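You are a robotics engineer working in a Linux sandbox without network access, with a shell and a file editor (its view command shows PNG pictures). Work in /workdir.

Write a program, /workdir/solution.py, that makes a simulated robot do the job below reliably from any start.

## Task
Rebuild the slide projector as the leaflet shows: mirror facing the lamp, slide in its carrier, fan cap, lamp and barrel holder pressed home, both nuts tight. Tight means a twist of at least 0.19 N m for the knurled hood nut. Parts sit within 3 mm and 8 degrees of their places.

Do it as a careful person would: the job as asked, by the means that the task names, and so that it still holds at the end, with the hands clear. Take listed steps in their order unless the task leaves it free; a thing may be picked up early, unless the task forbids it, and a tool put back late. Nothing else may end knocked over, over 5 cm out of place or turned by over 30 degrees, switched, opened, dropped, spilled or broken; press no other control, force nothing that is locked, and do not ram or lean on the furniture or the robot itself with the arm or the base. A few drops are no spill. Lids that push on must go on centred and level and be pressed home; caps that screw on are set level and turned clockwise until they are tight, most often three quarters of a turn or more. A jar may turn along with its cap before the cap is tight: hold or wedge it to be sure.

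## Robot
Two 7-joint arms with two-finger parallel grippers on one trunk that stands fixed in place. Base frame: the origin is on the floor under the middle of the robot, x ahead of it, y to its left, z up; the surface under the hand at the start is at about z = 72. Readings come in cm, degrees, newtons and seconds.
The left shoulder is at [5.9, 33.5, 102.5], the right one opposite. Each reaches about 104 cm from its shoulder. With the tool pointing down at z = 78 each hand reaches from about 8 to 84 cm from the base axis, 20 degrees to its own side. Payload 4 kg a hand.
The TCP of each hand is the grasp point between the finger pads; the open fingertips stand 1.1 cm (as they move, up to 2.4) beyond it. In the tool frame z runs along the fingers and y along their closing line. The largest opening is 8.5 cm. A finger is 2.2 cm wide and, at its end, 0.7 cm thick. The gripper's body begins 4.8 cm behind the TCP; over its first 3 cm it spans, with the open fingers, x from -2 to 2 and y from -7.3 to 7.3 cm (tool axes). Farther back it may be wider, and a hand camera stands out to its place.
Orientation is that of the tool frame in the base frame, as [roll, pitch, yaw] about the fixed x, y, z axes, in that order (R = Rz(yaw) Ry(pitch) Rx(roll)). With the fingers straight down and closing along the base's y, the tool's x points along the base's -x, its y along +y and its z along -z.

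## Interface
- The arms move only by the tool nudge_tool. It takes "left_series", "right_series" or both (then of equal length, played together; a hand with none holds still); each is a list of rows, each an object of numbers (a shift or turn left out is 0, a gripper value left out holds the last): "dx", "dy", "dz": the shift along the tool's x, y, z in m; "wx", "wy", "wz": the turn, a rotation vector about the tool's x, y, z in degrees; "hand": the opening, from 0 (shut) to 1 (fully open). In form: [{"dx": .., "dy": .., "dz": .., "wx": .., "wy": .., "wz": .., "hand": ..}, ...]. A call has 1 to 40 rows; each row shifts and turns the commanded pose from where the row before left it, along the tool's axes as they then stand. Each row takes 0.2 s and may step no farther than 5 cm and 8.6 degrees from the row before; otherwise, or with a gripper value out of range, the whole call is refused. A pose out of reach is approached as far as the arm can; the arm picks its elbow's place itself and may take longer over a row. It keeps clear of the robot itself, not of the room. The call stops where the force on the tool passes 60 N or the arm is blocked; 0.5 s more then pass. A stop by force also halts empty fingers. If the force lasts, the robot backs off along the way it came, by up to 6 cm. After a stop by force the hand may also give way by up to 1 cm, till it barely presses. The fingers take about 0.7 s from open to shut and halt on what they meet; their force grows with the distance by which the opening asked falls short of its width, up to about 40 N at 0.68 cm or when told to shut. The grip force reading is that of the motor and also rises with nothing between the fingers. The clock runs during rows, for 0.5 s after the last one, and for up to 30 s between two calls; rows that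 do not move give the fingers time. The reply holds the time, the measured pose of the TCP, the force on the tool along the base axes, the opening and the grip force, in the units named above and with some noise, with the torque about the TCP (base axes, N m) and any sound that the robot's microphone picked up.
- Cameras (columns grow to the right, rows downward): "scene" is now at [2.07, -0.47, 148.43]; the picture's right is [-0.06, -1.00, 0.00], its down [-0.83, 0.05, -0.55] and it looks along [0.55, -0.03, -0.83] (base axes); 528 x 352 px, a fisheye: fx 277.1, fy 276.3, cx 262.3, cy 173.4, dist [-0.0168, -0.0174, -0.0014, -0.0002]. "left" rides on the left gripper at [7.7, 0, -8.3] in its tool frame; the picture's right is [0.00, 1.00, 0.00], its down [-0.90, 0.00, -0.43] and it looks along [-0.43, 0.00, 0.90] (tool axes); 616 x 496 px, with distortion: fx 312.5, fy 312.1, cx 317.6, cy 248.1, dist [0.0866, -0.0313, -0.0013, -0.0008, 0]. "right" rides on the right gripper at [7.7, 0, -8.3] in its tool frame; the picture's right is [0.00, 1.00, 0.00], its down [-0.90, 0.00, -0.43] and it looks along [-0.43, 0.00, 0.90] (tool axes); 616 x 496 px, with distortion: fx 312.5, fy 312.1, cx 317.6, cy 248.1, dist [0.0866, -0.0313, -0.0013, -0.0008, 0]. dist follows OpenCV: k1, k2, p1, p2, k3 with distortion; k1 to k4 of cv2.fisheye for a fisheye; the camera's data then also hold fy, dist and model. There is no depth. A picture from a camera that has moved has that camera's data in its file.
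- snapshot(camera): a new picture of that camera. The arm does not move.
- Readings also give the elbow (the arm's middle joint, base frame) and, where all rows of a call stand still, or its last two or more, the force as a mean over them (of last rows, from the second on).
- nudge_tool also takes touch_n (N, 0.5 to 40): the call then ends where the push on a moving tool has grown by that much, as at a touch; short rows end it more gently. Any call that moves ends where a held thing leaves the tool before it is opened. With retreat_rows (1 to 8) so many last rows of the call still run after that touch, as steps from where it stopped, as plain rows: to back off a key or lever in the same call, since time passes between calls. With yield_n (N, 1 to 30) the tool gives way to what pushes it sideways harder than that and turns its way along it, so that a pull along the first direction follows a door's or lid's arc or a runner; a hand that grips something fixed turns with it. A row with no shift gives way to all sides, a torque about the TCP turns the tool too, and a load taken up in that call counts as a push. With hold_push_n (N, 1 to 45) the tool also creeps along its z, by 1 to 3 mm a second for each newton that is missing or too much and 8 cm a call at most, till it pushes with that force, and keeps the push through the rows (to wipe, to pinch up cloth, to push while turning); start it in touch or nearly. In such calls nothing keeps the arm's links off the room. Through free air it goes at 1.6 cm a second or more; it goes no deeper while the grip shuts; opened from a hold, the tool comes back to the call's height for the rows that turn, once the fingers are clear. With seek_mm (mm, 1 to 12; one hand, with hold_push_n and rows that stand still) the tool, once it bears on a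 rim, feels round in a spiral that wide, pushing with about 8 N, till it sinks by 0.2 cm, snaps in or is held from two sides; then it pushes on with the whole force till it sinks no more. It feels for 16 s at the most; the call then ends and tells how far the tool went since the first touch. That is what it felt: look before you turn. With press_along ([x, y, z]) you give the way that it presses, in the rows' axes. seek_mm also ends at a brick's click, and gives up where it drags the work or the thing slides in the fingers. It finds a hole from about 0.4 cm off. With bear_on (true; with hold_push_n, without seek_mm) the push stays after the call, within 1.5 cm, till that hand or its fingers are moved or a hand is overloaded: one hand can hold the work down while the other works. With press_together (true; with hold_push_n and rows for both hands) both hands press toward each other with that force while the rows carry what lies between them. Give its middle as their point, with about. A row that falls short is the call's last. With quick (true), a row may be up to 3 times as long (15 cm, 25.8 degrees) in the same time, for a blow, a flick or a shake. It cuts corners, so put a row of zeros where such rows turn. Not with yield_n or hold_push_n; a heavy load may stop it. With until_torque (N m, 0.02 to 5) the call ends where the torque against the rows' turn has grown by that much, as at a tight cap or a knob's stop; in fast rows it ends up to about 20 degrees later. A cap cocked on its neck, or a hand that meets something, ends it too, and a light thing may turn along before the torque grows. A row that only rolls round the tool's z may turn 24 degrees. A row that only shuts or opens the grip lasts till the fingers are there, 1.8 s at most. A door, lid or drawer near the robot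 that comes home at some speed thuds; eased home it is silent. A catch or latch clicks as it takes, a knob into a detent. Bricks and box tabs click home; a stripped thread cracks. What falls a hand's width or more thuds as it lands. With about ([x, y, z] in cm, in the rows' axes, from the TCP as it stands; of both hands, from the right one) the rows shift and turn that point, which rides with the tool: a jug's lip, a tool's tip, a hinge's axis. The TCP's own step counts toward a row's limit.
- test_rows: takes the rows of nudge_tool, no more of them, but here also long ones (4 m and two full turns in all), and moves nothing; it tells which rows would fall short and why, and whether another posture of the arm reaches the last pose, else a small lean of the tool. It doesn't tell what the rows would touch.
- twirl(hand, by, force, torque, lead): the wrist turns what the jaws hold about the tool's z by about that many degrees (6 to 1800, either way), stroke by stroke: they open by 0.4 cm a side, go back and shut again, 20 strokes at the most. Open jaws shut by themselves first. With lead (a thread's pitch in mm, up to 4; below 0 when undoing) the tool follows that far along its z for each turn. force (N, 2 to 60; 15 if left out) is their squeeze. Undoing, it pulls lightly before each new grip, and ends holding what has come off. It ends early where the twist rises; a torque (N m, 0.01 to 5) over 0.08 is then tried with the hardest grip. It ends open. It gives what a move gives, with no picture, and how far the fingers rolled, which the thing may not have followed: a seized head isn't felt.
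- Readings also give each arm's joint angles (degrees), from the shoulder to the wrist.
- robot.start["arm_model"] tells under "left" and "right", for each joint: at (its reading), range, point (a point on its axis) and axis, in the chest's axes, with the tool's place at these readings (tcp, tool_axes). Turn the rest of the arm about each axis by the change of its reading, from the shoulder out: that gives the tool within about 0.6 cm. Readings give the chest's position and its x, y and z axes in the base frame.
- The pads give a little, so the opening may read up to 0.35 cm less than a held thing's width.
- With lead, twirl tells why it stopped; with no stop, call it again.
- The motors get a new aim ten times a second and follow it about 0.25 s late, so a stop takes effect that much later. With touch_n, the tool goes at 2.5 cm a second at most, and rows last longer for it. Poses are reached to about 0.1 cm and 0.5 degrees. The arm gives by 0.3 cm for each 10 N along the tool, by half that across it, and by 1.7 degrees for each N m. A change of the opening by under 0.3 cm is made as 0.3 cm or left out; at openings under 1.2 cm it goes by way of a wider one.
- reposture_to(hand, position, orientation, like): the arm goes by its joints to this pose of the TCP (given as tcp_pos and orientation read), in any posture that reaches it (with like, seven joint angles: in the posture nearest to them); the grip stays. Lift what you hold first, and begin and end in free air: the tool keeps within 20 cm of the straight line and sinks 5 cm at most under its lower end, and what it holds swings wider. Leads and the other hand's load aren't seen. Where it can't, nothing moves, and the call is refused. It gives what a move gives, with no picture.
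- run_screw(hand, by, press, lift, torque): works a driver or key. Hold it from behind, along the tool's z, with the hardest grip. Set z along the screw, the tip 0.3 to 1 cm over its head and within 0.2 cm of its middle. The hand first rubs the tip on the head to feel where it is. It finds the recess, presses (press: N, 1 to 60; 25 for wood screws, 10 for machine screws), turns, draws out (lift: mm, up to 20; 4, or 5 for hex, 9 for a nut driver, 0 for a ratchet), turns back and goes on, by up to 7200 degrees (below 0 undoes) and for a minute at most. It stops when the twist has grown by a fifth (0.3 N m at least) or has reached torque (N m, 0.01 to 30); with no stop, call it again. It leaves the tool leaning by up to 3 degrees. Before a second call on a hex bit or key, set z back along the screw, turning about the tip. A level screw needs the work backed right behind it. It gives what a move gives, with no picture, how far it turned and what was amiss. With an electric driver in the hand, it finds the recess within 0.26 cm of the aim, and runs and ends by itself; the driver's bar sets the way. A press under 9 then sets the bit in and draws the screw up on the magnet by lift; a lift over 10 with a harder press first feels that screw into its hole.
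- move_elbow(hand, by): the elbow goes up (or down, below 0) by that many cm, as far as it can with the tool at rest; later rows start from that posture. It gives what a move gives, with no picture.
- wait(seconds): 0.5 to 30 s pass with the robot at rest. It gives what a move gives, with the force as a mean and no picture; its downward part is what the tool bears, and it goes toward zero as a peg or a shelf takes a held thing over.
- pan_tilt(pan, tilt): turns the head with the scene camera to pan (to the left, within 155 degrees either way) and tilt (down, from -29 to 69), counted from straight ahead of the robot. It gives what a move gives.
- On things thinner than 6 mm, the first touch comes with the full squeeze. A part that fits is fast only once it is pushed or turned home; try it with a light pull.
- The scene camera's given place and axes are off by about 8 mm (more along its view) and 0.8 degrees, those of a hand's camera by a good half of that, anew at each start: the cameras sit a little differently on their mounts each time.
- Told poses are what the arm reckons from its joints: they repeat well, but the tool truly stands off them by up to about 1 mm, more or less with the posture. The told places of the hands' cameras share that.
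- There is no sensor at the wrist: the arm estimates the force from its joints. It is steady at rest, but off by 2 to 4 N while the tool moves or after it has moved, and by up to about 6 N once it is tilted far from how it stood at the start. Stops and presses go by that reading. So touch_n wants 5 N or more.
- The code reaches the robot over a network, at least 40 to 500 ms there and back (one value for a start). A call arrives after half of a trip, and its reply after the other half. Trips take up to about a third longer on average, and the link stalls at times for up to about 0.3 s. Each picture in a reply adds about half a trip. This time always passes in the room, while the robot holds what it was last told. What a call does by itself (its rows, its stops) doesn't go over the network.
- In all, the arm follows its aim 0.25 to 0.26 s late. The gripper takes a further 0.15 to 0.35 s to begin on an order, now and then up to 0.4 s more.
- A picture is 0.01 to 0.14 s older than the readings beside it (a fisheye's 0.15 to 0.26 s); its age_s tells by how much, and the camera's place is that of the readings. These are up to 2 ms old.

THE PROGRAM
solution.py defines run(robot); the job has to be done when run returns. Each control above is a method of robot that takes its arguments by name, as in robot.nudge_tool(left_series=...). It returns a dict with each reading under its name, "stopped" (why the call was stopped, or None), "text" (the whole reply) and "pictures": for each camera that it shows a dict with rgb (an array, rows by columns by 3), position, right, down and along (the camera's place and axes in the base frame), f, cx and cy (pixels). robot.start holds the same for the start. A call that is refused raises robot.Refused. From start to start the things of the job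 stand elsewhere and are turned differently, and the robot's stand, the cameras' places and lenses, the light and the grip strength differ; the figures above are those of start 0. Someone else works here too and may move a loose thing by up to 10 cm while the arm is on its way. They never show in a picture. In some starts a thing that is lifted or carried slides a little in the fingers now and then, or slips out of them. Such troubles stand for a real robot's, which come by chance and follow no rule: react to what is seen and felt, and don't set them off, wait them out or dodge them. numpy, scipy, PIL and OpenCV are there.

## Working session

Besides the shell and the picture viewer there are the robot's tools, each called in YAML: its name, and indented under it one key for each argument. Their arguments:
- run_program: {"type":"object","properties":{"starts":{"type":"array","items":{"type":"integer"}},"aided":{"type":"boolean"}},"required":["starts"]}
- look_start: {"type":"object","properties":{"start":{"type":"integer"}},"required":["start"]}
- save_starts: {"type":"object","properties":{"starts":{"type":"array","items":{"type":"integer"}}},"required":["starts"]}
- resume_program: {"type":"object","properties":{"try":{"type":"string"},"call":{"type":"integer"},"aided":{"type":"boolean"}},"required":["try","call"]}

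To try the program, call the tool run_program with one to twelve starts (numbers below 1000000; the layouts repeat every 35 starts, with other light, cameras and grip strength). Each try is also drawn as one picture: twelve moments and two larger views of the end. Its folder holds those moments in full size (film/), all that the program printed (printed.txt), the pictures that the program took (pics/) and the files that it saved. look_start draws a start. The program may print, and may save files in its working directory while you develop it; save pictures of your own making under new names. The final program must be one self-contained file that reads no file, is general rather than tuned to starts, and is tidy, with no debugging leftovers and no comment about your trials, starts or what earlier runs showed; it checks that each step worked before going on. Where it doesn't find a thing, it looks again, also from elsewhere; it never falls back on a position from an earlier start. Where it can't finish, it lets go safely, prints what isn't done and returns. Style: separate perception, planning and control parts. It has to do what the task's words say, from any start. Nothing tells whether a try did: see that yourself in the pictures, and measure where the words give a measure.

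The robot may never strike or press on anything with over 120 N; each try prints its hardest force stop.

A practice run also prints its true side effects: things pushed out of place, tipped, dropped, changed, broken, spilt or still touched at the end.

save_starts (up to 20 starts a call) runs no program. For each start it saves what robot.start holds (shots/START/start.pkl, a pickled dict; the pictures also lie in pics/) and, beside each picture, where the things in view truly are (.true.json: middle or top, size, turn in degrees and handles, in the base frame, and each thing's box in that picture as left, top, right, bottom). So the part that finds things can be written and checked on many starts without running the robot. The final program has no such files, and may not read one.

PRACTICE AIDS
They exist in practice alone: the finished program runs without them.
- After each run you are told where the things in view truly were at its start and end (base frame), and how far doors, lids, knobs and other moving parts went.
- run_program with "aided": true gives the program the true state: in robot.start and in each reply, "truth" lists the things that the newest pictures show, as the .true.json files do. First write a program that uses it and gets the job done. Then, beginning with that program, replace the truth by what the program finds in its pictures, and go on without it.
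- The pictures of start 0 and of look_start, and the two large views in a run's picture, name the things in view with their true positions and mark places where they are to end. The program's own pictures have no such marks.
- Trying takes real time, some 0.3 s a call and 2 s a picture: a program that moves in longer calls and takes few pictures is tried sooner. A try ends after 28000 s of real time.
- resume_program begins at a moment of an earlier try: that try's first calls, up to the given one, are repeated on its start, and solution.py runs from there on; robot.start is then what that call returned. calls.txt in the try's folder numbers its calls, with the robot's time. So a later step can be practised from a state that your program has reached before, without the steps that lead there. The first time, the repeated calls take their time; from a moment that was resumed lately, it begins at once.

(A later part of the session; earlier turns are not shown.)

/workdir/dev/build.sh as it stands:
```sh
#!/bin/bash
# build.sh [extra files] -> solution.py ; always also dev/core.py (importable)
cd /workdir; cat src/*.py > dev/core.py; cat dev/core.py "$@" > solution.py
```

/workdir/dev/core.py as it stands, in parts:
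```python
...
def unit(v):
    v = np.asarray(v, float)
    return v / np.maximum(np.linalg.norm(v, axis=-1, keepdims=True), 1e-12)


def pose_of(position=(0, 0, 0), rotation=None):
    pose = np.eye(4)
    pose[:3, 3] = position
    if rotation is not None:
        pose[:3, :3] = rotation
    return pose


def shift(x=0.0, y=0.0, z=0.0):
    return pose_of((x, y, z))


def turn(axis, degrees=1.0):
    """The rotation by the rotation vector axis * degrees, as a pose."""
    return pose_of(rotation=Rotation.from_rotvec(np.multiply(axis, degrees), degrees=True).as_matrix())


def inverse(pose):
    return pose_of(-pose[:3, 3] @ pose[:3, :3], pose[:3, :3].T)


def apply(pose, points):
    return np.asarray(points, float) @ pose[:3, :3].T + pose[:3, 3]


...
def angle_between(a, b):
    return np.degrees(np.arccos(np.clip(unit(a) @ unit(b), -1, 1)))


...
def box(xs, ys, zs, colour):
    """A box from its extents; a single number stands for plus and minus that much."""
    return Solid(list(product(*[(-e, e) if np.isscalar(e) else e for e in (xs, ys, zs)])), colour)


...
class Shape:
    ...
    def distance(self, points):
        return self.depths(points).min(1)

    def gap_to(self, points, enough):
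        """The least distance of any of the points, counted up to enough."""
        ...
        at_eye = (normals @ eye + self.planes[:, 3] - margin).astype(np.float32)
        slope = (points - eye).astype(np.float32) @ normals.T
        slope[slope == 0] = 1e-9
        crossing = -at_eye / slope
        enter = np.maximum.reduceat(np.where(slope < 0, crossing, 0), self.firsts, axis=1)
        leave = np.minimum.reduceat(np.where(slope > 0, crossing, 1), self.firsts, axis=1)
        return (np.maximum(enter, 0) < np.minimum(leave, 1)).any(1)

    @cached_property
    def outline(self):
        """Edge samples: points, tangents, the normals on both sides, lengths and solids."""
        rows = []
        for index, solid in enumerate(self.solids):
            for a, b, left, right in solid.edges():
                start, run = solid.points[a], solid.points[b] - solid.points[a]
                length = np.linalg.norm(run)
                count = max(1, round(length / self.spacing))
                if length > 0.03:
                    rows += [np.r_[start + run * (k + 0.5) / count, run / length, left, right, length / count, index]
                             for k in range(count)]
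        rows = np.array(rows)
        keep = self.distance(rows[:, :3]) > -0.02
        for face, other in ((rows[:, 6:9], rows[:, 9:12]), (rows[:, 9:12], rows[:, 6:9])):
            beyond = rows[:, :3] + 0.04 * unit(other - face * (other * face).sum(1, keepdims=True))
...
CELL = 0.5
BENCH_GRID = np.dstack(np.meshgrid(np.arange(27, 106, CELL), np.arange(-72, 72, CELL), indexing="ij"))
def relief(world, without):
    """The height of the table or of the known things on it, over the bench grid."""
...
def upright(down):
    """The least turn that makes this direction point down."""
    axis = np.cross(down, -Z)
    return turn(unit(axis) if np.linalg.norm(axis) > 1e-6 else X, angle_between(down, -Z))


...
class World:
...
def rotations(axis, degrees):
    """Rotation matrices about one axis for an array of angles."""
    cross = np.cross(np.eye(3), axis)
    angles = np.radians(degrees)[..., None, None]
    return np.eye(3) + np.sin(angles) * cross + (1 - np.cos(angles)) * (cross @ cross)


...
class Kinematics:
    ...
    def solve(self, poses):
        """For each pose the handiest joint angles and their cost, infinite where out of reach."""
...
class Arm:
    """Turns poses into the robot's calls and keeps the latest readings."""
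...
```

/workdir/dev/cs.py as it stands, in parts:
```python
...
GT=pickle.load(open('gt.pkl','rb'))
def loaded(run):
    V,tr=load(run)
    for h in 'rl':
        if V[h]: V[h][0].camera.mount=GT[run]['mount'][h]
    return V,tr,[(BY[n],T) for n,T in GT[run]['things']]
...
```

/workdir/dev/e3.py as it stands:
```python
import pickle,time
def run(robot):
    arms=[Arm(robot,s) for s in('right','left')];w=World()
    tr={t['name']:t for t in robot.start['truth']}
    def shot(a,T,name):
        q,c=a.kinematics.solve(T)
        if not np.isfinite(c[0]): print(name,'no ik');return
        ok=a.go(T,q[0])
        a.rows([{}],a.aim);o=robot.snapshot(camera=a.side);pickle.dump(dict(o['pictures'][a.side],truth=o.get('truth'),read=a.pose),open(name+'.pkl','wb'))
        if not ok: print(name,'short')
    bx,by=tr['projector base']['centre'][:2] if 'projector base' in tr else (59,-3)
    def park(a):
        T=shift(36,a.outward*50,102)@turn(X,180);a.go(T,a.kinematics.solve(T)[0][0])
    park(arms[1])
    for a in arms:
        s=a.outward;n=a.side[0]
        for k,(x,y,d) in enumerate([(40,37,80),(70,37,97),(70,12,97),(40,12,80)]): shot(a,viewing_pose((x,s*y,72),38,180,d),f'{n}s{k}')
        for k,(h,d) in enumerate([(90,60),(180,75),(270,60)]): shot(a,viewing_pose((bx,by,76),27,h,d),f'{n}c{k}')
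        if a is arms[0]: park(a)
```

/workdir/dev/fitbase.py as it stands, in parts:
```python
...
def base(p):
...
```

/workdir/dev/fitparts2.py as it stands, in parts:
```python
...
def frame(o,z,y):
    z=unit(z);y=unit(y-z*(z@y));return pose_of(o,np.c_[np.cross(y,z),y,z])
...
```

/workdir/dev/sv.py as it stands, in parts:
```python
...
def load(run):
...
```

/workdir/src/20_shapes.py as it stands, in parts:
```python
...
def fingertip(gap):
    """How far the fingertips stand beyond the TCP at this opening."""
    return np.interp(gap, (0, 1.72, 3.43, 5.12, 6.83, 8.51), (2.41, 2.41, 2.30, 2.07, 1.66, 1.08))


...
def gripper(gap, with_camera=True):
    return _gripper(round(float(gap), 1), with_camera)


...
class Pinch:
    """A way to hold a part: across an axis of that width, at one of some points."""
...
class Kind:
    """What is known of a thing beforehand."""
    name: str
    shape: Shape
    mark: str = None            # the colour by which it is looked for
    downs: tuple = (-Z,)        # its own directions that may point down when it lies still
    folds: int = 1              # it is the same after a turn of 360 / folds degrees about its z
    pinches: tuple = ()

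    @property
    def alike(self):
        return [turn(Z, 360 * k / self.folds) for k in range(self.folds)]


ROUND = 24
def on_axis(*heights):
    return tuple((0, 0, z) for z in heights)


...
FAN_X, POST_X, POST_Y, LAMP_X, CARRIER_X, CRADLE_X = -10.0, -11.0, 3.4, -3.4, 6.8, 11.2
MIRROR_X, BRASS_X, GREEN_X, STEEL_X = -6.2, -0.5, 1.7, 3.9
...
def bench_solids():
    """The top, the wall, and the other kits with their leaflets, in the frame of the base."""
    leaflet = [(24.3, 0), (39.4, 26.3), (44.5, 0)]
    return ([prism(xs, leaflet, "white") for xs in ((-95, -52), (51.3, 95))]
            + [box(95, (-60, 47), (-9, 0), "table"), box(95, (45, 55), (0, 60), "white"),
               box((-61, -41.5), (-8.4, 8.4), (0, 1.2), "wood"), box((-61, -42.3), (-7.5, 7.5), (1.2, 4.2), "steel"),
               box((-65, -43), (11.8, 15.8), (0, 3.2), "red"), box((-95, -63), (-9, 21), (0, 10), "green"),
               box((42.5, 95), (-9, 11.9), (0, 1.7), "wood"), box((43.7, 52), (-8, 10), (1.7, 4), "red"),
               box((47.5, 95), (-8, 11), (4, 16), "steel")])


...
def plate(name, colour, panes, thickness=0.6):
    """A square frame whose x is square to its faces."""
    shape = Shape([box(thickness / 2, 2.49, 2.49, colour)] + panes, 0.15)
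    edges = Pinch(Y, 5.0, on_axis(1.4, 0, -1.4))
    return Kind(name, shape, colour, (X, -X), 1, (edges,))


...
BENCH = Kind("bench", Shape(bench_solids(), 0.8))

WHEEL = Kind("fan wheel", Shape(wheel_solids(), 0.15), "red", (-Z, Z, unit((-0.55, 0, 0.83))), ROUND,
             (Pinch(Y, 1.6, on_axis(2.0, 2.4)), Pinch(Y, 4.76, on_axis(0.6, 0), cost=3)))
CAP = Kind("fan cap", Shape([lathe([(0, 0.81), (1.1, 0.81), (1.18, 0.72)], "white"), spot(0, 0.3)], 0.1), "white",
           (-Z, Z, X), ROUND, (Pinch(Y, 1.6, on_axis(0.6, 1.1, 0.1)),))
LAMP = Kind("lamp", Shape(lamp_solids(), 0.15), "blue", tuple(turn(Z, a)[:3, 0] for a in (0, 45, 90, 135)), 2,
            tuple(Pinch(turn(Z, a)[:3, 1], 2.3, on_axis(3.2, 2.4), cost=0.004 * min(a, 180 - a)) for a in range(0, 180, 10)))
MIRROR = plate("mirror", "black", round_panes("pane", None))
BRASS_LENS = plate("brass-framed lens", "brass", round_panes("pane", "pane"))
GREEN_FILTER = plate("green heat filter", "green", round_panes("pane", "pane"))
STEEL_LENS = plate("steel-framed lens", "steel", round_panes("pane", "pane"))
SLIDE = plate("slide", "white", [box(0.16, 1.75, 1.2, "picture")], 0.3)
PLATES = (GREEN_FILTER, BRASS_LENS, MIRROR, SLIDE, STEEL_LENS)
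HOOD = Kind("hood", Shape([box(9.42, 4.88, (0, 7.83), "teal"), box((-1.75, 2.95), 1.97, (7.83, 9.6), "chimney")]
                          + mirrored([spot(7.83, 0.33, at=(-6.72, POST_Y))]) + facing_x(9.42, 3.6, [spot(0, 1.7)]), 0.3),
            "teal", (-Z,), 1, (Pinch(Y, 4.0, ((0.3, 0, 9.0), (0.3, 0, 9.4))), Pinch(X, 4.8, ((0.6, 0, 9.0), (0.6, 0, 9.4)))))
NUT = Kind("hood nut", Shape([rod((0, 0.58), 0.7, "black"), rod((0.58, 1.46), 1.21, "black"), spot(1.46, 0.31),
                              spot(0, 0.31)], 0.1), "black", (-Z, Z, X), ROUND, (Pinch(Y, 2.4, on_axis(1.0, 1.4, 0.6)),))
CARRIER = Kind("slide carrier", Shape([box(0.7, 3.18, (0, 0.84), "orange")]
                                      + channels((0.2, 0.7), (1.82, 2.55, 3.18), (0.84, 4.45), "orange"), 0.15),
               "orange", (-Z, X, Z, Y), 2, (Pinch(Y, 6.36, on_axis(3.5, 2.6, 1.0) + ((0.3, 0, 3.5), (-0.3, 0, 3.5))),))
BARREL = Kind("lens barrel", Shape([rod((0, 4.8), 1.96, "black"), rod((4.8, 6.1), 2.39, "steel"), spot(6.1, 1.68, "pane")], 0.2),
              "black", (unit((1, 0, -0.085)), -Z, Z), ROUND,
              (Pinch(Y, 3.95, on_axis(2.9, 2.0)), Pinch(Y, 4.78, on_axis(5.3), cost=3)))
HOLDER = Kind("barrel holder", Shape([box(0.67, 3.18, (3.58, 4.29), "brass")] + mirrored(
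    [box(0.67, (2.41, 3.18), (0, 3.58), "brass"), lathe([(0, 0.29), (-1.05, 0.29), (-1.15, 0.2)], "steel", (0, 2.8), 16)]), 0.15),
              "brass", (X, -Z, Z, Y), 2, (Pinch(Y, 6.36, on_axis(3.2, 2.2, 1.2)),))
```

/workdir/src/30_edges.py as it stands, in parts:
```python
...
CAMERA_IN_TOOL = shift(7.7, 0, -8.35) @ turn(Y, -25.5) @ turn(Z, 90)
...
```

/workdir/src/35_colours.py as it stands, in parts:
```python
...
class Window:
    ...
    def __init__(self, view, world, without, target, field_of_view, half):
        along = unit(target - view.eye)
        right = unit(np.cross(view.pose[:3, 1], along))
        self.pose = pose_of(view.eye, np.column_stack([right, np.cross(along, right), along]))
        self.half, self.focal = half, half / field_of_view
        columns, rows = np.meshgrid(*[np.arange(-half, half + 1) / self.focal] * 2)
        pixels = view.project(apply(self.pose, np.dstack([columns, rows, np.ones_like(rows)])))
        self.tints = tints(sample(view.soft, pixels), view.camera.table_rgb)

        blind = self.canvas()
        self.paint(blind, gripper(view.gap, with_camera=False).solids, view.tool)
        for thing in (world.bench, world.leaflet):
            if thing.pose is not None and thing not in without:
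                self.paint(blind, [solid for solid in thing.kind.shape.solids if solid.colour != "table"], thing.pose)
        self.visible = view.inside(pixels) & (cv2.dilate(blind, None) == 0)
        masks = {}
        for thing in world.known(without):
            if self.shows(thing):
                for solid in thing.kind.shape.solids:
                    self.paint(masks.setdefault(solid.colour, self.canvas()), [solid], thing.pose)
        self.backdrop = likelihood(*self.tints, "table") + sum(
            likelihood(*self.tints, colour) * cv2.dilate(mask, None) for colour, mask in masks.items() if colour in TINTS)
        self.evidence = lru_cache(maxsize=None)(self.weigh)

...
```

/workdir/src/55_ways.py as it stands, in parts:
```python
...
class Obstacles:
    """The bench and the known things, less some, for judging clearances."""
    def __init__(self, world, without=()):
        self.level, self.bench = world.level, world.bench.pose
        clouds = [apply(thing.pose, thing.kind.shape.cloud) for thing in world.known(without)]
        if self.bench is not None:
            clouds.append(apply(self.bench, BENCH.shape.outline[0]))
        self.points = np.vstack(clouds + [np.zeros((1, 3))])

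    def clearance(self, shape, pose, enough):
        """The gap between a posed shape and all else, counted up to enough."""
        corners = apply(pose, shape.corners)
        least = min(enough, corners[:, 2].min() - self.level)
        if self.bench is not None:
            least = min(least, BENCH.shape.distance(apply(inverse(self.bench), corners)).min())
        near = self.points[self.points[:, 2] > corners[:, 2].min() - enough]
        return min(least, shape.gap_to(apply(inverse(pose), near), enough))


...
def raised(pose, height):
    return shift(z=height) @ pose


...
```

View /workdir/dev/m.png

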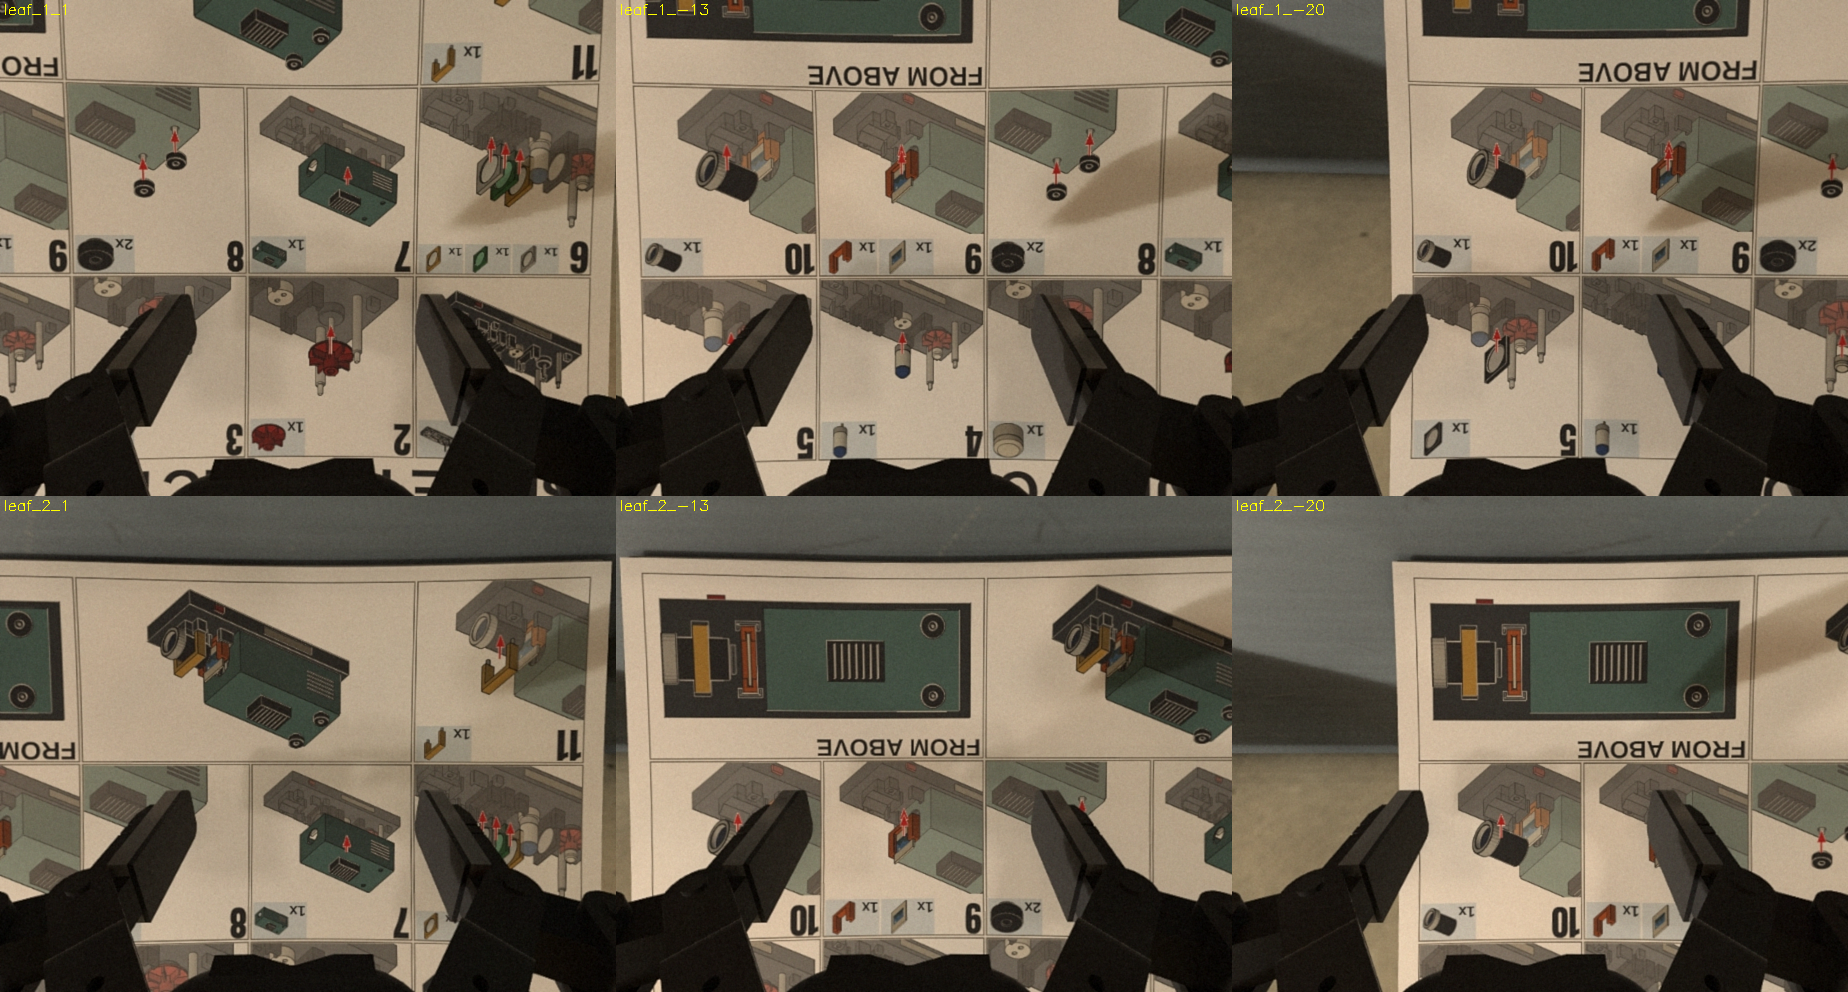

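```bash
cd /workdir && cat > src/60_grasps.py <<'E'


# ======================================================================================
# Planning: grasps and transfers
# ======================================================================================

# Where on the pad a part may be taken: sideways, behind the tip, and the cost of that.
PAD_SPOTS = ((0, 1.1, 0.0), (0, 0.55, 0.4), (0.62, 0.48, 0.9), (-0.62, 0.48, 0.9))
PICK_PLAY, RELEASE_PLAY = 1.2, 0.7      # how much wider than the part the fingers open
HOVER = 6.0                             # the height from which a part is approached
HANDY = 9.0                             # transfers that cost more are worth a regrasp


@dataclass
class Transfer:
    """One hand takes a part up and puts it down; hold is the part's pose in the tool's frame."""
    arm: object
    hold: np.ndarray
    width: float
    start: np.ndarray
    goal: np.ndarray
    cost: float


@lru_cache(maxsize=None)
def grasps_of(kind):
    """Tool poses in the part's frame, with their widths and costs."""
    tools, widths, costs = [], [], []
    for pinch, flip in product(kind.pinches, (1,) if kind.folds % 2 == 0 else (1, -1)):
        y = flip * np.asarray(pinch.across)
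        for z in rotations(y, np.arange(0, 360, 15)) @ -Z:
            for (rank, point), (x, depth, cost) in product(enumerate(pinch.points), PAD_SPOTS):
                tools.append(pose_of(point, np.column_stack([np.cross(y, z), y, z])) @ shift(-x, 0, depth - fingertip(pinch.width)))
                end_on = unit(apply(tools[-1], CAMERA_IN_TOOL[:3, 3]) - kind.shape.middle)[2]
                widths.append(pinch.width)
                costs.append(pinch.cost + cost + 0.3 * rank + 10 * max(end_on - 0.82, 0))
    return np.array(tools), np.array(widths), np.array(costs)


def leaning_costs(tools, widths, level):
    """The cost of tilting the tool; it may neither point up nor dig its pads into the table."""
    lean = np.degrees(np.arccos(np.clip(-tools[..., 2, 2], -1, 1)))
    corners = (tools[..., 2, 3] + tools[..., 2, 2] * (fingertip(widths) - 0.48) - 0.62 * abs(tools[..., 2, 0])
               - abs(tools[..., 2, 1]) * (widths / 2 + 1) - 0.48)
    costs = (lean / 40) ** 2 + (lean / 65) ** 6 + (tools[..., 2, 1] / 0.25) ** 2
    return np.where((lean < 76) & (corners > level + 0.05), costs, np.inf)


class Station:
    """The ways in which a hand can stand at a part that has a certain pose."""

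    def __init__(self, kind, pose, obstacles, play):
        tools, self.widths, _ = grasps_of(kind)
        self.poses, self.obstacles, self.play = pose @ np.array(kind.alike), obstacles, play
        self.tools = self.poses @ tools[:, None]
        self.costs = leaning_costs(self.tools, self.widths[:, None], obstacles.level)
        self.crowding, self.best = lru_cache(maxsize=None)(self.crowding), lru_cache(maxsize=None)(self.best)

    def crowding(self, grasp, member):
        """The cost of the least clearance as the hand comes down or goes up."""
        tool, width, least = self.tools[grasp, member], self.widths[grasp], 0.8
        for gap, height in ((width + self.play, 0), (width, 0), *product([width + self.play], (1.5, 3, 4.5, HOVER))):
            least = self.obstacles.clearance(gripper(gap), raised(tool, height), least, floor_bonus=0.3)
            if least < 0.15:
                return np.inf
        return 6 * (0.8 - least) ** 2

    def best(self, arm, grasp):
        """The cost of the cheapest of the part's alike poses for this arm and grasp, and that pose."""
        members = np.flatnonzero(np.isfinite(self.costs[grasp]))
        tools = self.tools[grasp, members]
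        joints, costs = arm.kinematics.solve(np.vstack([tools, raised(tools, HOVER + 2)]))
        smooth = np.ptp(joints.reshape(2, -1, 7), axis=0).max(1) < 45
        costs = np.where(smooth, self.costs[grasp, members] + costs.reshape(2, -1).max(0), np.inf)
        costs += (np.maximum(-arm.outward * tools[:, 1, 3], 0) / 20) ** 2
        best = (np.inf, None)
        for k in costs.argsort():
            if costs[k] < best[0]:
                best = min(best, (costs[k] + self.crowding(grasp, members[k]), members[k]), key=lambda entry: entry[0])
        return best[0], self.poses[best[1] or 0]


@lru_cache(maxsize=None)
def fits_hand(kind, grasp):
    """Whether the pads alone meet the part."""
    tools, widths, _ = grasps_of(kind)
    return gripper(widths[grasp] + 0.5).gap_to(apply(inverse(tools[grasp]), kind.shape.cloud), 0.2) > 0.12


def cheapest_transfer(arms, kind, source, target, bound=40.0):
    """The handiest way to take the part from one station to another, if one costs under the bound."""
    tools, widths, costs = grasps_of(kind)
    at_least = costs + source.costs.min(1) + target.costs.min(1)
    best = None
    for grasp in at_least.argsort():
        if at_least[grasp] + 0.5 > bound:
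            break
        for arm in arms if fits_hand(kind, grasp) else ():
            placing, goal = target.best(arm, grasp)
            if costs[grasp] + placing + source.costs[grasp].min() < bound:
                picking, start = source.best(arm, grasp)
                if costs[grasp] + placing + picking < bound:
                    bound = costs[grasp] + placing + picking
                    best = Transfer(arm, inverse(tools[grasp]), widths[grasp], start, goal, bound)
    return best


def free_places(world, without, count):
    """Roomy places on the table that are easy to reach."""
    ground = np.dstack([BENCH_GRID, np.full(BENCH_GRID.shape[:2], world.level + 0.5)])
    on_kits = BENCH.shape.distance(apply(inverse(world.bench.pose), ground.reshape(-1, 3))).reshape(ground.shape[:2]) < 0.2
    free = (relief(world, without) < world.level + 0.1) & ~on_kits & (ground[..., 0] > 28)
    room = CELL * cv2.distanceTransform(np.uint8(free), cv2.DIST_L2, 5)
    appeal = np.minimum(room, 5 + room / 2) - 0.15 * np.linalg.norm(BENCH_GRID - (52, 0), axis=2) - 20 * (room < 5)
    places = []
    for _ in range(count):
        places.append(np.r_[BENCH_GRID.reshape(-1, 2)[appeal.argmax()], world.level])
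        appeal[np.linalg.norm(BENCH_GRID - places[-1][:2], axis=2) < 18] = -np.inf
    return places


def lying_at(kind, rotation, place):
    """The pose of a part that rests, so turned, with its middle over a place."""
    pose = shift(*place) @ pose_of(rotation=rotation[:3, :3]) @ shift(*-kind.shape.middle)
    return raised(pose, place[2] - apply(pose, kind.shape.corners)[:, 2].min())


def plan_transfer(arms, world, part, goal):
    """The transfer to the goal or, where that is awkward, to a pose on the table from which it is not.

    Returns the transfer, or None, and whether it ends at the goal.
    """
    kind, obstacles = part.kind, Obstacles(world, [part])
    source, target = Station(kind, part.pose, obstacles, PICK_PLAY), Station(kind, goal, obstacles, RELEASE_PLAY)
    direct = best = cheapest_transfer(arms, kind, source, target)
    bound = (direct.cost if direct else 40) - 3
    if direct is None or direct.cost > HANDY:
        for place, down, yaw in product(free_places(world, [part], 2), kind.downs, (0, 180, 90, 270, 45, 135, 225, 315)):
            rest = lying_at(kind, turn(Z, yaw) @ upright(down), place)
            if not kind.rests_on(down) or (kind.folds > 2 and abs(down[2]) > 0.99 and yaw):
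                continue
            stopover = Station(kind, rest, obstacles, PICK_PLAY)
            second = cheapest_transfer(arms, kind, stopover, target, min(bound, HANDY + 3))
            first = second and cheapest_transfer(arms, kind, source, stopover, (bound - second.cost) / 0.5)
            if first:
                best, bound = first, second.cost + 0.5 * first.cost - 0.5
                if max(first.cost, second.cost) < HANDY:
                    break
    return best, best is direct
E
python3 - <<'E'
p='src/55_ways.py';s=open(p).read()
s=s.replace('''    def clearance(self, shape, pose, enough):
        """The gap between a posed shape and all else, counted up to enough."""
        corners = apply(pose, shape.corners)
        least = min(enough, corners[:, 2].min() - self.level)
        if self.bench is not None:
            least = min(least, BENCH.shape.distance(apply(inverse(self.bench), corners)).min())
''','''    def clearance(self, shape, pose, enough, floor_bonus=0.0):
        """The gap between a posed shape and all else, counted up to enough."""
        corners = apply(pose, shape.corners)
        least = min(enough, corners[:, 2].min() - self.level + floor_bonus)
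        if self.bench is not None:
            least = min(least, BENCH.shape.distance(apply(inverse(self.bench), corners)).min())
''')
s=s.replace("clouds.append(apply(self.bench, BENCH.shape.outline[0]))","clouds.append(apply(self.bench, BENCH.shape.outline[0]))")
open(p,'w').write(s)
p='src/20_shapes.py';s=open(p).read()
s=s.replace('''+ [box(95, (-60, 47), (-9, 0), "table"), box(95, (45, 55), (0, 60), "white"),''','''+ [box(95, (45, 55), (0, 60), "white"),''').replace('"""The top, the wall, and','"""The wall and')
s=s.replace('''    @property
    def alike(self):
        return [turn(Z, 360 * k / self.folds) for k in range(self.folds)]
''','''    @cached_property
    def alike(self):
        return [turn(Z, 360 * k / self.folds) for k in range(self.folds)]

    def rests_on(self, down):
        """Whether it can be set down that way on purpose."""
        return any(down is steady for steady in self.downs[:self.steady])
''').replace('''    pinches: tuple = ()
''','''    pinches: tuple = ()
    steady: int = 4             # it is set down only on so many of the first downs
''')
s=s.replace("(-Z, Z, unit((-0.55, 0, 0.83))), ROUND,","(-Z, unit((-0.55, 0, 0.83)), Z), 8,")
open(p,'w').write(s)
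p='src/35_colours.py';s=open(p).read()
s=s.replace('''[solid for solid in thing.kind.shape.solids if solid.colour != "table"]''','thing.kind.shape.solids')
open(p,'w').write(s)
E
dev/build.sh dev/e3.py; cd dev; cat > tp.py <<'E'
from cs import *
import types
class R: pass
SEATS={WHEEL:shift(FAN_X,0,4.1),CAP:shift(FAN_X,0,6.48),LAMP:shift(LAMP_X,0,4.31),MIRROR:shift(MIRROR_X,0,6.52),BRASS_LENS:shift(BRASS_X,0,6.52),GREEN_FILTER:shift(GREEN_X,0,6.52),STEEL_LENS:shift(STEEL_X,0,6.52),HOOD:shift(-4.28,0,3.02),NUT:shift(-11,3.4,10.85),CARRIER:shift(6.8,0,3.02),SLIDE:shift(6.8,0,6.4),BARREL:shift(8.62,0,6.52)@turn(Y,90),HOLDER:shift(11.2,0,4.99)}
for run in sys.argv[1:] or GT:
    V,tr,G=loaded(run);w=World();r=R();r.start=pickle.load(open('../shots/%d/start.pkl'%(int(run.split('start')[1])%35),'rb'));arms=[Arm(r,s) for s in('right','left')]
    G2=list(G)
    for th in [w.base,w.board,w.rack]+w.parts:
        i=[i for i,(k,T) in enumerate(G2) if k is th.kind]
        if i: th.pose=G2.pop(i[0])[1]
    w.bench.pose=w.base.pose;w.leaflet.pose=w.base.pose@shift(3,33);print(run)
    for k,seat in SEATS.items():
        th=[p for p in w.parts if p.kind is k][0]
        if th.pose is None: continue
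        goal=w.base.pose@seat
        for _ in range(3):
            t0=time.time();t,d=plan_transfer(arms,w,th,goal)
            if t is None: print('  ',k.name,'NONE %.1fs'%(time.time()-t0));break
            a,b=t.start@inverse(t.hold),t.goal@inverse(t.hold)
            f=lambda T:'lean %2.0f cam %+.1f hd %4.0f'%(angle_between(T[:3,2],-Z),T[2,0],np.degrees(np.arctan2(T[1,0],T[0,0])))
            print('   %-18s %4.1fs %-5s c %4.1f w %.1f | %s | %s %s'%(k.name,time.time()-t0,t.arm.side,t.cost,t.width,f(a),f(b),'' if d else 'REGRASP'))
            th.pose=t.goal
            if d: break
E
python3 tp.py 010_start8 010_start14
```

```text
010_start8
   fan wheel           0.7s left  c  1.2 w 1.6 | lean  1 cam -0.0 hd  -63 | lean  0 cam +0.0 hd    0 
   fan cap             1.2s right c  2.4 w 1.6 | lean 17 cam -0.3 hd    0 | lean 15 cam -0.3 hd    0 
   lamp                1.8s right c  0.8 w 2.3 | lean  1 cam -0.0 hd   12 | lean  0 cam -0.0 hd  180 REGRASP
   lamp                0.3s right c  5.1 w 2.3 | lean 45 cam +0.7 hd  180 | lean 45 cam -0.7 hd  -90 
   mirror              0.1s left  c  0.2 w 5.0 | lean  1 cam -0.0 hd  -74 | lean  0 cam +0.0 hd  -90 
   brass-framed lens   0.1s left  c  0.6 w 5.0 | lean  0 cam -0.0 hd  -75 | lean  0 cam -0.0 hd   90 
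   green heat filter   0.1s left  c  0.6 w 5.0 | lean  1 cam +0.0 hd  105 | lean  0 cam +0.0 hd  -90 
   steel-framed lens   0.1s left  c  0.3 w 5.0 | lean  0 cam +0.0 hd  -75 | lean  0 cam +0.0 hd  -90 
   hood                0.1s left  c  0.9 w 4.0 | lean  1 cam -0.0 hd   99 | lean  0 cam +0.0 hd  -90 
   hood nut            0.7s right c  1.0 w 2.4 | lean  2 cam +0.0 hd   39 | lean  0 cam -0.0 hd   45 
   slide carrier       0.6s right c  2.3 w 6.4 | lean  0 cam -0.0 hd  126 | lean  0 cam -0.0 hd   90 
   slide NONE 2.6s
   lens barrel         1.1s right c  1.9 w 4.0 | lean  3 cam -0.1 hd   55 | lean  0 cam -0.0 hd   90 
   barrel holder NONE 1.9s
010_start14
   fan wheel           0.1s left  c  1.1 w 1.6 | lean  0 cam -0.0 hd  -40 | lean  0 cam -0.0 hd   -0 
   fan cap             0.1s right c  1.4 w 1.6 | lean  6 cam -0.1 hd   27 | lean  0 cam -0.0 hd   30 
   lamp                3.0s left  c  2.8 w 2.3 | lean  3 cam +0.1 hd   48 | lean  0 cam -0.0 hd  -90 REGRASP
   lamp                0.2s right c  4.8 w 2.3 | lean 45 cam +0.7 hd  -90 | lean 45 cam -0.7 hd  -90 
   mirror              0.0s left  c  0.2 w 5.0 | lean  4 cam -0.1 hd  -97 | lean  0 cam +0.0 hd  -90 
   brass-framed lens   0.0s left  c  0.6 w 5.0 | lean  0 cam -0.0 hd   83 | lean  0 cam +0.0 hd  -90 
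   green heat filter   0.0s left  c  0.5 w 5.0 | lean  3 cam -0.1 hd  -97 | lean  0 cam +0.0 hd  -90 
   steel-framed lens   0.1s left  c  0.8 w 5.0 | lean  0 cam -0.0 hd   83 | lean  0 cam +0.0 hd  -90 
   hood                0.1s left  c  0.8 w 4.8 | lean  0 cam +0.0 hd  -87 | lean  0 cam -0.0 hd   -0 
   hood nut            0.8s right c  0.9 w 2.4 | lean  3 cam -0.0 hd  -12 | lean  0 cam -0.0 hd   45 
   slide carrier       5.2s right c  2.7 w 6.4 | lean  5 cam -0.0 hd   23 | lean  0 cam -0.0 hd   -0 REGRASP
   slide carrier       0.6s right c  8.3 w 6.4 | lean 30 cam +0.5 hd   -0 | lean 60 cam -0.9 hd  -90 
   slide NONE 2.3s
   lens barrel         1.3s right c  2.4 w 4.0 | lean 12 cam +0.2 hd    8 | lean 15 cam +0.3 hd   90 
   barrel holder       0.1s right c  5.4 w 6.4 | lean 30 cam +0.5 hd  124 | lean 60 cam -0.9 hd  -90 
```

```bash
cd /workdir && python3 - <<'E'
p='src/20_shapes.py';s=open(p).read()
s=s.replace("on_axis(1.4, 0, -1.4))","on_axis(1.4, 2.0) + tuple((x, 0, z) for x in (0.3, -0.3) for z in (1.4, 0)))")
s=s.replace("(Pinch(Y, 6.36, on_axis(3.2, 2.2, 1.2)),))","""(Pinch(Y, 6.36, on_axis(3.2, 2.2, 1.2)), Pinch(X, 1.34, on_axis(4.15, 3.9), cost=1),
                                          Pinch(Z, 0.71, on_axis(3.93), cost=3), Pinch(-Z, 0.71, on_axis(3.93), cost=3),
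                                          Pinch(Y, 0.77, ((0, 2.8, 2), (0, -2.8, 2)), cost=4)))""")
s=s.replace("(Pinch(Y, 6.36, on_axis(3.5, 2.6, 1.0) + ((0.3, 0, 3.5), (-0.3, 0, 3.5))),))","""(Pinch(Y, 6.36, on_axis(3.5, 2.6, 1.0) + ((0.3, 0, 3.5), (-0.3, 0, 3.5))),
                                           Pinch(X, 1.4, ((0, 2.7, 3.6), (0, -2.7, 3.6), (0, 0, 0.5)), cost=4),
                                           Pinch(Z, 0.84, on_axis(0.42), cost=3), Pinch(-Z, 0.84, on_axis(0.42), cost=3)))""")
s=s.replace("Pinch(Y, 1.6, on_axis(0.6, 1.1, 0.1))","Pinch(Y, 1.6, on_axis(0.85, 0.6, 0.3))")
open(p,'w').write(s)
p='src/60_grasps.py';s=open(p).read()
s=s.replace("np.arange(0, 360, 15)) @ -Z:","np.arange(0, 360, 15)) @ (X if y[2] else -Z):")
s=s.replace("costs = (lean / 40) ** 2 +","costs = lean / 30 + (lean / 60) ** 2 +")
open(p,'w').write(s)
p='dev/tp.py';s=open(p).read()
s=s.replace("            print('   %-18s","            if k not in PLATES or t.cost>1.5: print('   %-18s")
open(p,'w').write(s)
E
dev/build.sh dev/e3.py; cd dev; python3 tp.py
```

```text
010_start8
   fan wheel           0.7s left  c  1.2 w 1.6 | lean  1 cam -0.0 hd  -63 | lean  0 cam +0.0 hd    0 
   fan cap             1.2s right c  3.1 w 1.6 | lean  2 cam -0.0 hd    0 | lean  0 cam -0.0 hd   45 
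   lamp                1.7s right c  0.8 w 2.3 | lean  1 cam -0.0 hd   12 | lean  0 cam -0.0 hd  180 REGRASP
   lamp                0.3s right c  6.7 w 2.3 | lean 45 cam +0.7 hd  180 | lean 45 cam -0.7 hd  -90 
   hood                0.1s left  c  0.9 w 4.0 | lean  1 cam -0.0 hd   99 | lean  0 cam +0.0 hd  -90 
   hood nut            0.5s right c  1.0 w 2.4 | lean  2 cam +0.0 hd   39 | lean  0 cam -0.0 hd   45 
   slide carrier       0.4s right c  2.3 w 6.4 | lean  0 cam -0.0 hd  126 | lean  0 cam -0.0 hd   90 
   slide               0.4s left  c  2.4 w 5.0 | lean  0 cam +0.0 hd  -75 | lean  0 cam +0.0 hd  -90 
   lens barrel         0.6s right c  2.0 w 4.0 | lean  3 cam -0.1 hd   55 | lean  0 cam -0.0 hd   90 
   barrel holder       1.6s right c  7.4 w 0.7 | lean 13 cam +0.2 hd   59 | lean  0 cam +0.0 hd  -90 REGRASP
   barrel holder       0.3s right c  7.8 w 6.4 | lean 30 cam +0.5 hd   -0 | lean 60 cam -0.9 hd  -90 
010_start29
   fan wheel           0.0s right c  1.2 w 1.6 | lean  1 cam +0.0 hd   42 | lean  0 cam -0.0 hd    0 
   fan cap             0.7s right c  2.0 w 1.6 | lean  3 cam -0.1 hd   17 | lean  0 cam -0.0 hd   45 
   lamp                2.1s right c  0.9 w 2.3 | lean  1 cam +0.0 hd    2 | lean  0 cam +0.0 hd  180 REGRASP
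   lamp                0.5s right c  7.8 w 2.3 | lean 30 cam -0.5 hd  180 | lean 60 cam +0.9 hd   90 
   hood                0.1s left  c  1.0 w 4.8 | lean  0 cam +0.0 hd -104 | lean  0 cam -0.0 hd    0 
   hood nut            0.5s right c  0.9 w 2.4 | lean  2 cam +0.0 hd   30 | lean  0 cam -0.0 hd   45 
   slide carrier       0.2s right c  2.0 w 6.4 | lean  1 cam +0.0 hd  -14 | lean  0 cam -0.0 hd   90 
   slide               0.6s right c  3.1 w 5.0 | lean  1 cam -0.0 hd   86 | lean  0 cam +0.0 hd  -90 
   lens barrel         0.9s right c  2.4 w 4.0 | lean  6 cam -0.0 hd   -6 | lean  0 cam -0.0 hd   90 
   barrel holder       2.3s right c  8.5 w 0.7 | lean 30 cam -0.5 hd   66 | lean 30 cam -0.5 hd  -90 REGRASP
   barrel holder       0.2s right c  7.3 w 6.4 | lean 45 cam +0.7 hd   -0 | lean 45 cam -0.7 hd  -90 
010_start6
   fan wheel           0.1s right c  1.5 w 1.6 | lean  0 cam -0.0 hd    8 | lean  0 cam +0.0 hd    0 
   fan cap             0.6s right c  2.0 w 1.6 | lean  1 cam +0.0 hd   13 | lean  0 cam +0.0 hd   45 
   lamp                0.9s right c  8.4 w 2.3 | lean 46 cam +0.7 hd  -25 | lean 45 cam -0.7 hd  -80 
   green heat filter   0.5s left  c  2.4 w 5.0 | lean 17 cam -0.3 hd  -83 | lean 15 cam -0.3 hd   90 
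   hood                1.4s left  c  5.5 w 4.0 | lean 30 cam +0.5 hd  -15 | lean 30 cam +0.5 hd  -90 
   hood nut            1.6s right c  3.0 w 2.4 | lean 16 cam -0.3 hd   96 | lean 15 cam -0.3 hd  -90 
   slide carrier       0.3s right c  2.2 w 6.4 | lean  1 cam +0.0 hd  151 | lean  0 cam -0.0 hd  -90 
   slide               0.8s right c  3.7 w 5.0 | lean  0 cam +0.0 hd   97 | lean  0 cam +0.0 hd   90 
   lens barrel         1.7s right c  3.7 w 4.0 | lean 15 cam +0.1 hd  -39 | lean  0 cam -0.0 hd  -90 
   barrel holder       0.2s right c  8.1 w 6.4 | lean 34 cam +0.6 hd -114 | lean 60 cam -0.9 hd  -90 
010_start14
   fan wheel           0.0s left  c  1.1 w 1.6 | lean  0 cam -0.0 hd  -40 | lean  0 cam -0.0 hd   -0 
   fan cap             1.1s right c  2.4 w 1.6 | lean  6 cam -0.1 hd   27 | lean  0 cam -0.0 hd   45 
   lamp                2.3s left  c  2.9 w 2.3 | lean  3 cam +0.1 hd   48 | lean  0 cam -0.0 hd  -90 REGRASP
   lamp                0.2s right c  6.4 w 2.3 | lean 45 cam +0.7 hd  -90 | lean 45 cam -0.7 hd  -90 
   hood                0.0s left  c  0.9 w 4.8 | lean  0 cam +0.0 hd  -87 | lean  0 cam -0.0 hd   -0 
   hood nut            0.6s right c  1.0 w 2.4 | lean  3 cam -0.0 hd  -12 | lean  0 cam -0.0 hd   45 
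   slide carrier       9.5s right c  3.0 w 6.4 | lean  5 cam -0.0 hd   23 | lean  0 cam -0.0 hd  -45 REGRASP
   slide carrier       1.4s right c  6.9 w 6.4 | lean 45 cam +0.7 hd  -45 | lean 45 cam -0.7 hd   90 REGRASP
   slide carrier       0.2s right c  1.9 w 6.4 | lean  0 cam +0.0 hd   90 | lean  0 cam -0.0 hd   90 
   slide               0.5s left  c  2.7 w 5.0 | lean  1 cam +0.0 hd  -96 | lean  0 cam +0.0 hd  -90 
   lens barrel         1.2s right c  3.1 w 4.0 | lean 12 cam +0.2 hd    8 | lean 15 cam +0.3 hd   90 
   barrel holder       0.1s right c  6.8 w 6.4 | lean 30 cam +0.5 hd  124 | lean 60 cam -0.9 hd  -90 
010_start15
   fan wheel           0.0s right c  1.3 w 1.6 | lean  2 cam +0.0 hd   49 | lean  0 cam -0.0 hd    0 
   fan cap             0.7s right c  2.3 w 1.6 | lean  2 cam -0.0 hd   75 | lean  0 cam +0.0 hd   45 
   lamp                1.4s right c  1.3 w 2.3 | lean  1 cam -0.0 hd   30 | lean  0 cam +0.0 hd   -0 REGRASP
   lamp                0.2s right c  6.6 w 2.3 | lean 45 cam +0.7 hd  180 | lean 45 cam -0.7 hd  -90 
   hood                0.3s left  c  2.1 w 4.0 | lean 15 cam -0.3 hd -121 | lean 15 cam -0.3 hd   90 
   hood nut            0.5s left  c  0.9 w 2.4 | lean  2 cam -0.0 hd  -71 | lean  0 cam -0.0 hd  -45 
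   slide carrier       0.2s right c  2.0 w 6.4 | lean  1 cam +0.0 hd  -15 | lean  0 cam +0.0 hd   90 
   slide               0.5s left  c  2.7 w 5.0 | lean  1 cam -0.0 hd  109 | lean  0 cam -0.0 hd  -90 
   lens barrel         0.8s right c  2.4 w 4.0 | lean  5 cam +0.1 hd   -7 | lean  0 cam -0.0 hd  -90 
   barrel holder       0.0s right c  0.3 w 6.4 | lean  1 cam +0.0 hd   81 | lean  0 cam +0.0 hd   90 
010_start20
   fan wheel           0.0s left  c  1.2 w 1.6 | lean  0 cam -0.0 hd  -88 | lean  0 cam +0.0 hd    0 
   fan cap             1.1s right c  3.3 w 1.6 | lean  2 cam +0.0 hd -165 | lean  0 cam +0.0 hd   45 
   lamp                1.3s right c  5.5 w 2.3 | lean 27 cam +0.5 hd  -66 | lean 45 cam -0.7 hd  -90 
   hood                0.0s left  c  0.6 w 4.0 | lean  0 cam +0.0 hd  -89 | lean  0 cam +0.0 hd  -90 
   hood nut            0.5s right c  1.1 w 2.4 | lean  4 cam +0.0 hd   56 | lean  0 cam +0.0 hd   45 
   slide carrier       0.2s right c  2.0 w 6.4 | lean  1 cam +0.0 hd    2 | lean  0 cam -0.0 hd   90 
   slide               0.5s left  c  2.8 w 5.0 | lean  1 cam +0.0 hd  -67 | lean  0 cam -0.0 hd   90 
   lens barrel         0.9s right c  2.5 w 4.0 | lean  5 cam +0.1 hd  -29 | lean  0 cam +0.0 hd  -90 
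   barrel holder       0.3s right c  7.8 w 6.4 | lean 46 cam +0.7 hd -146 | lean 45 cam -0.7 hd  -90 
```

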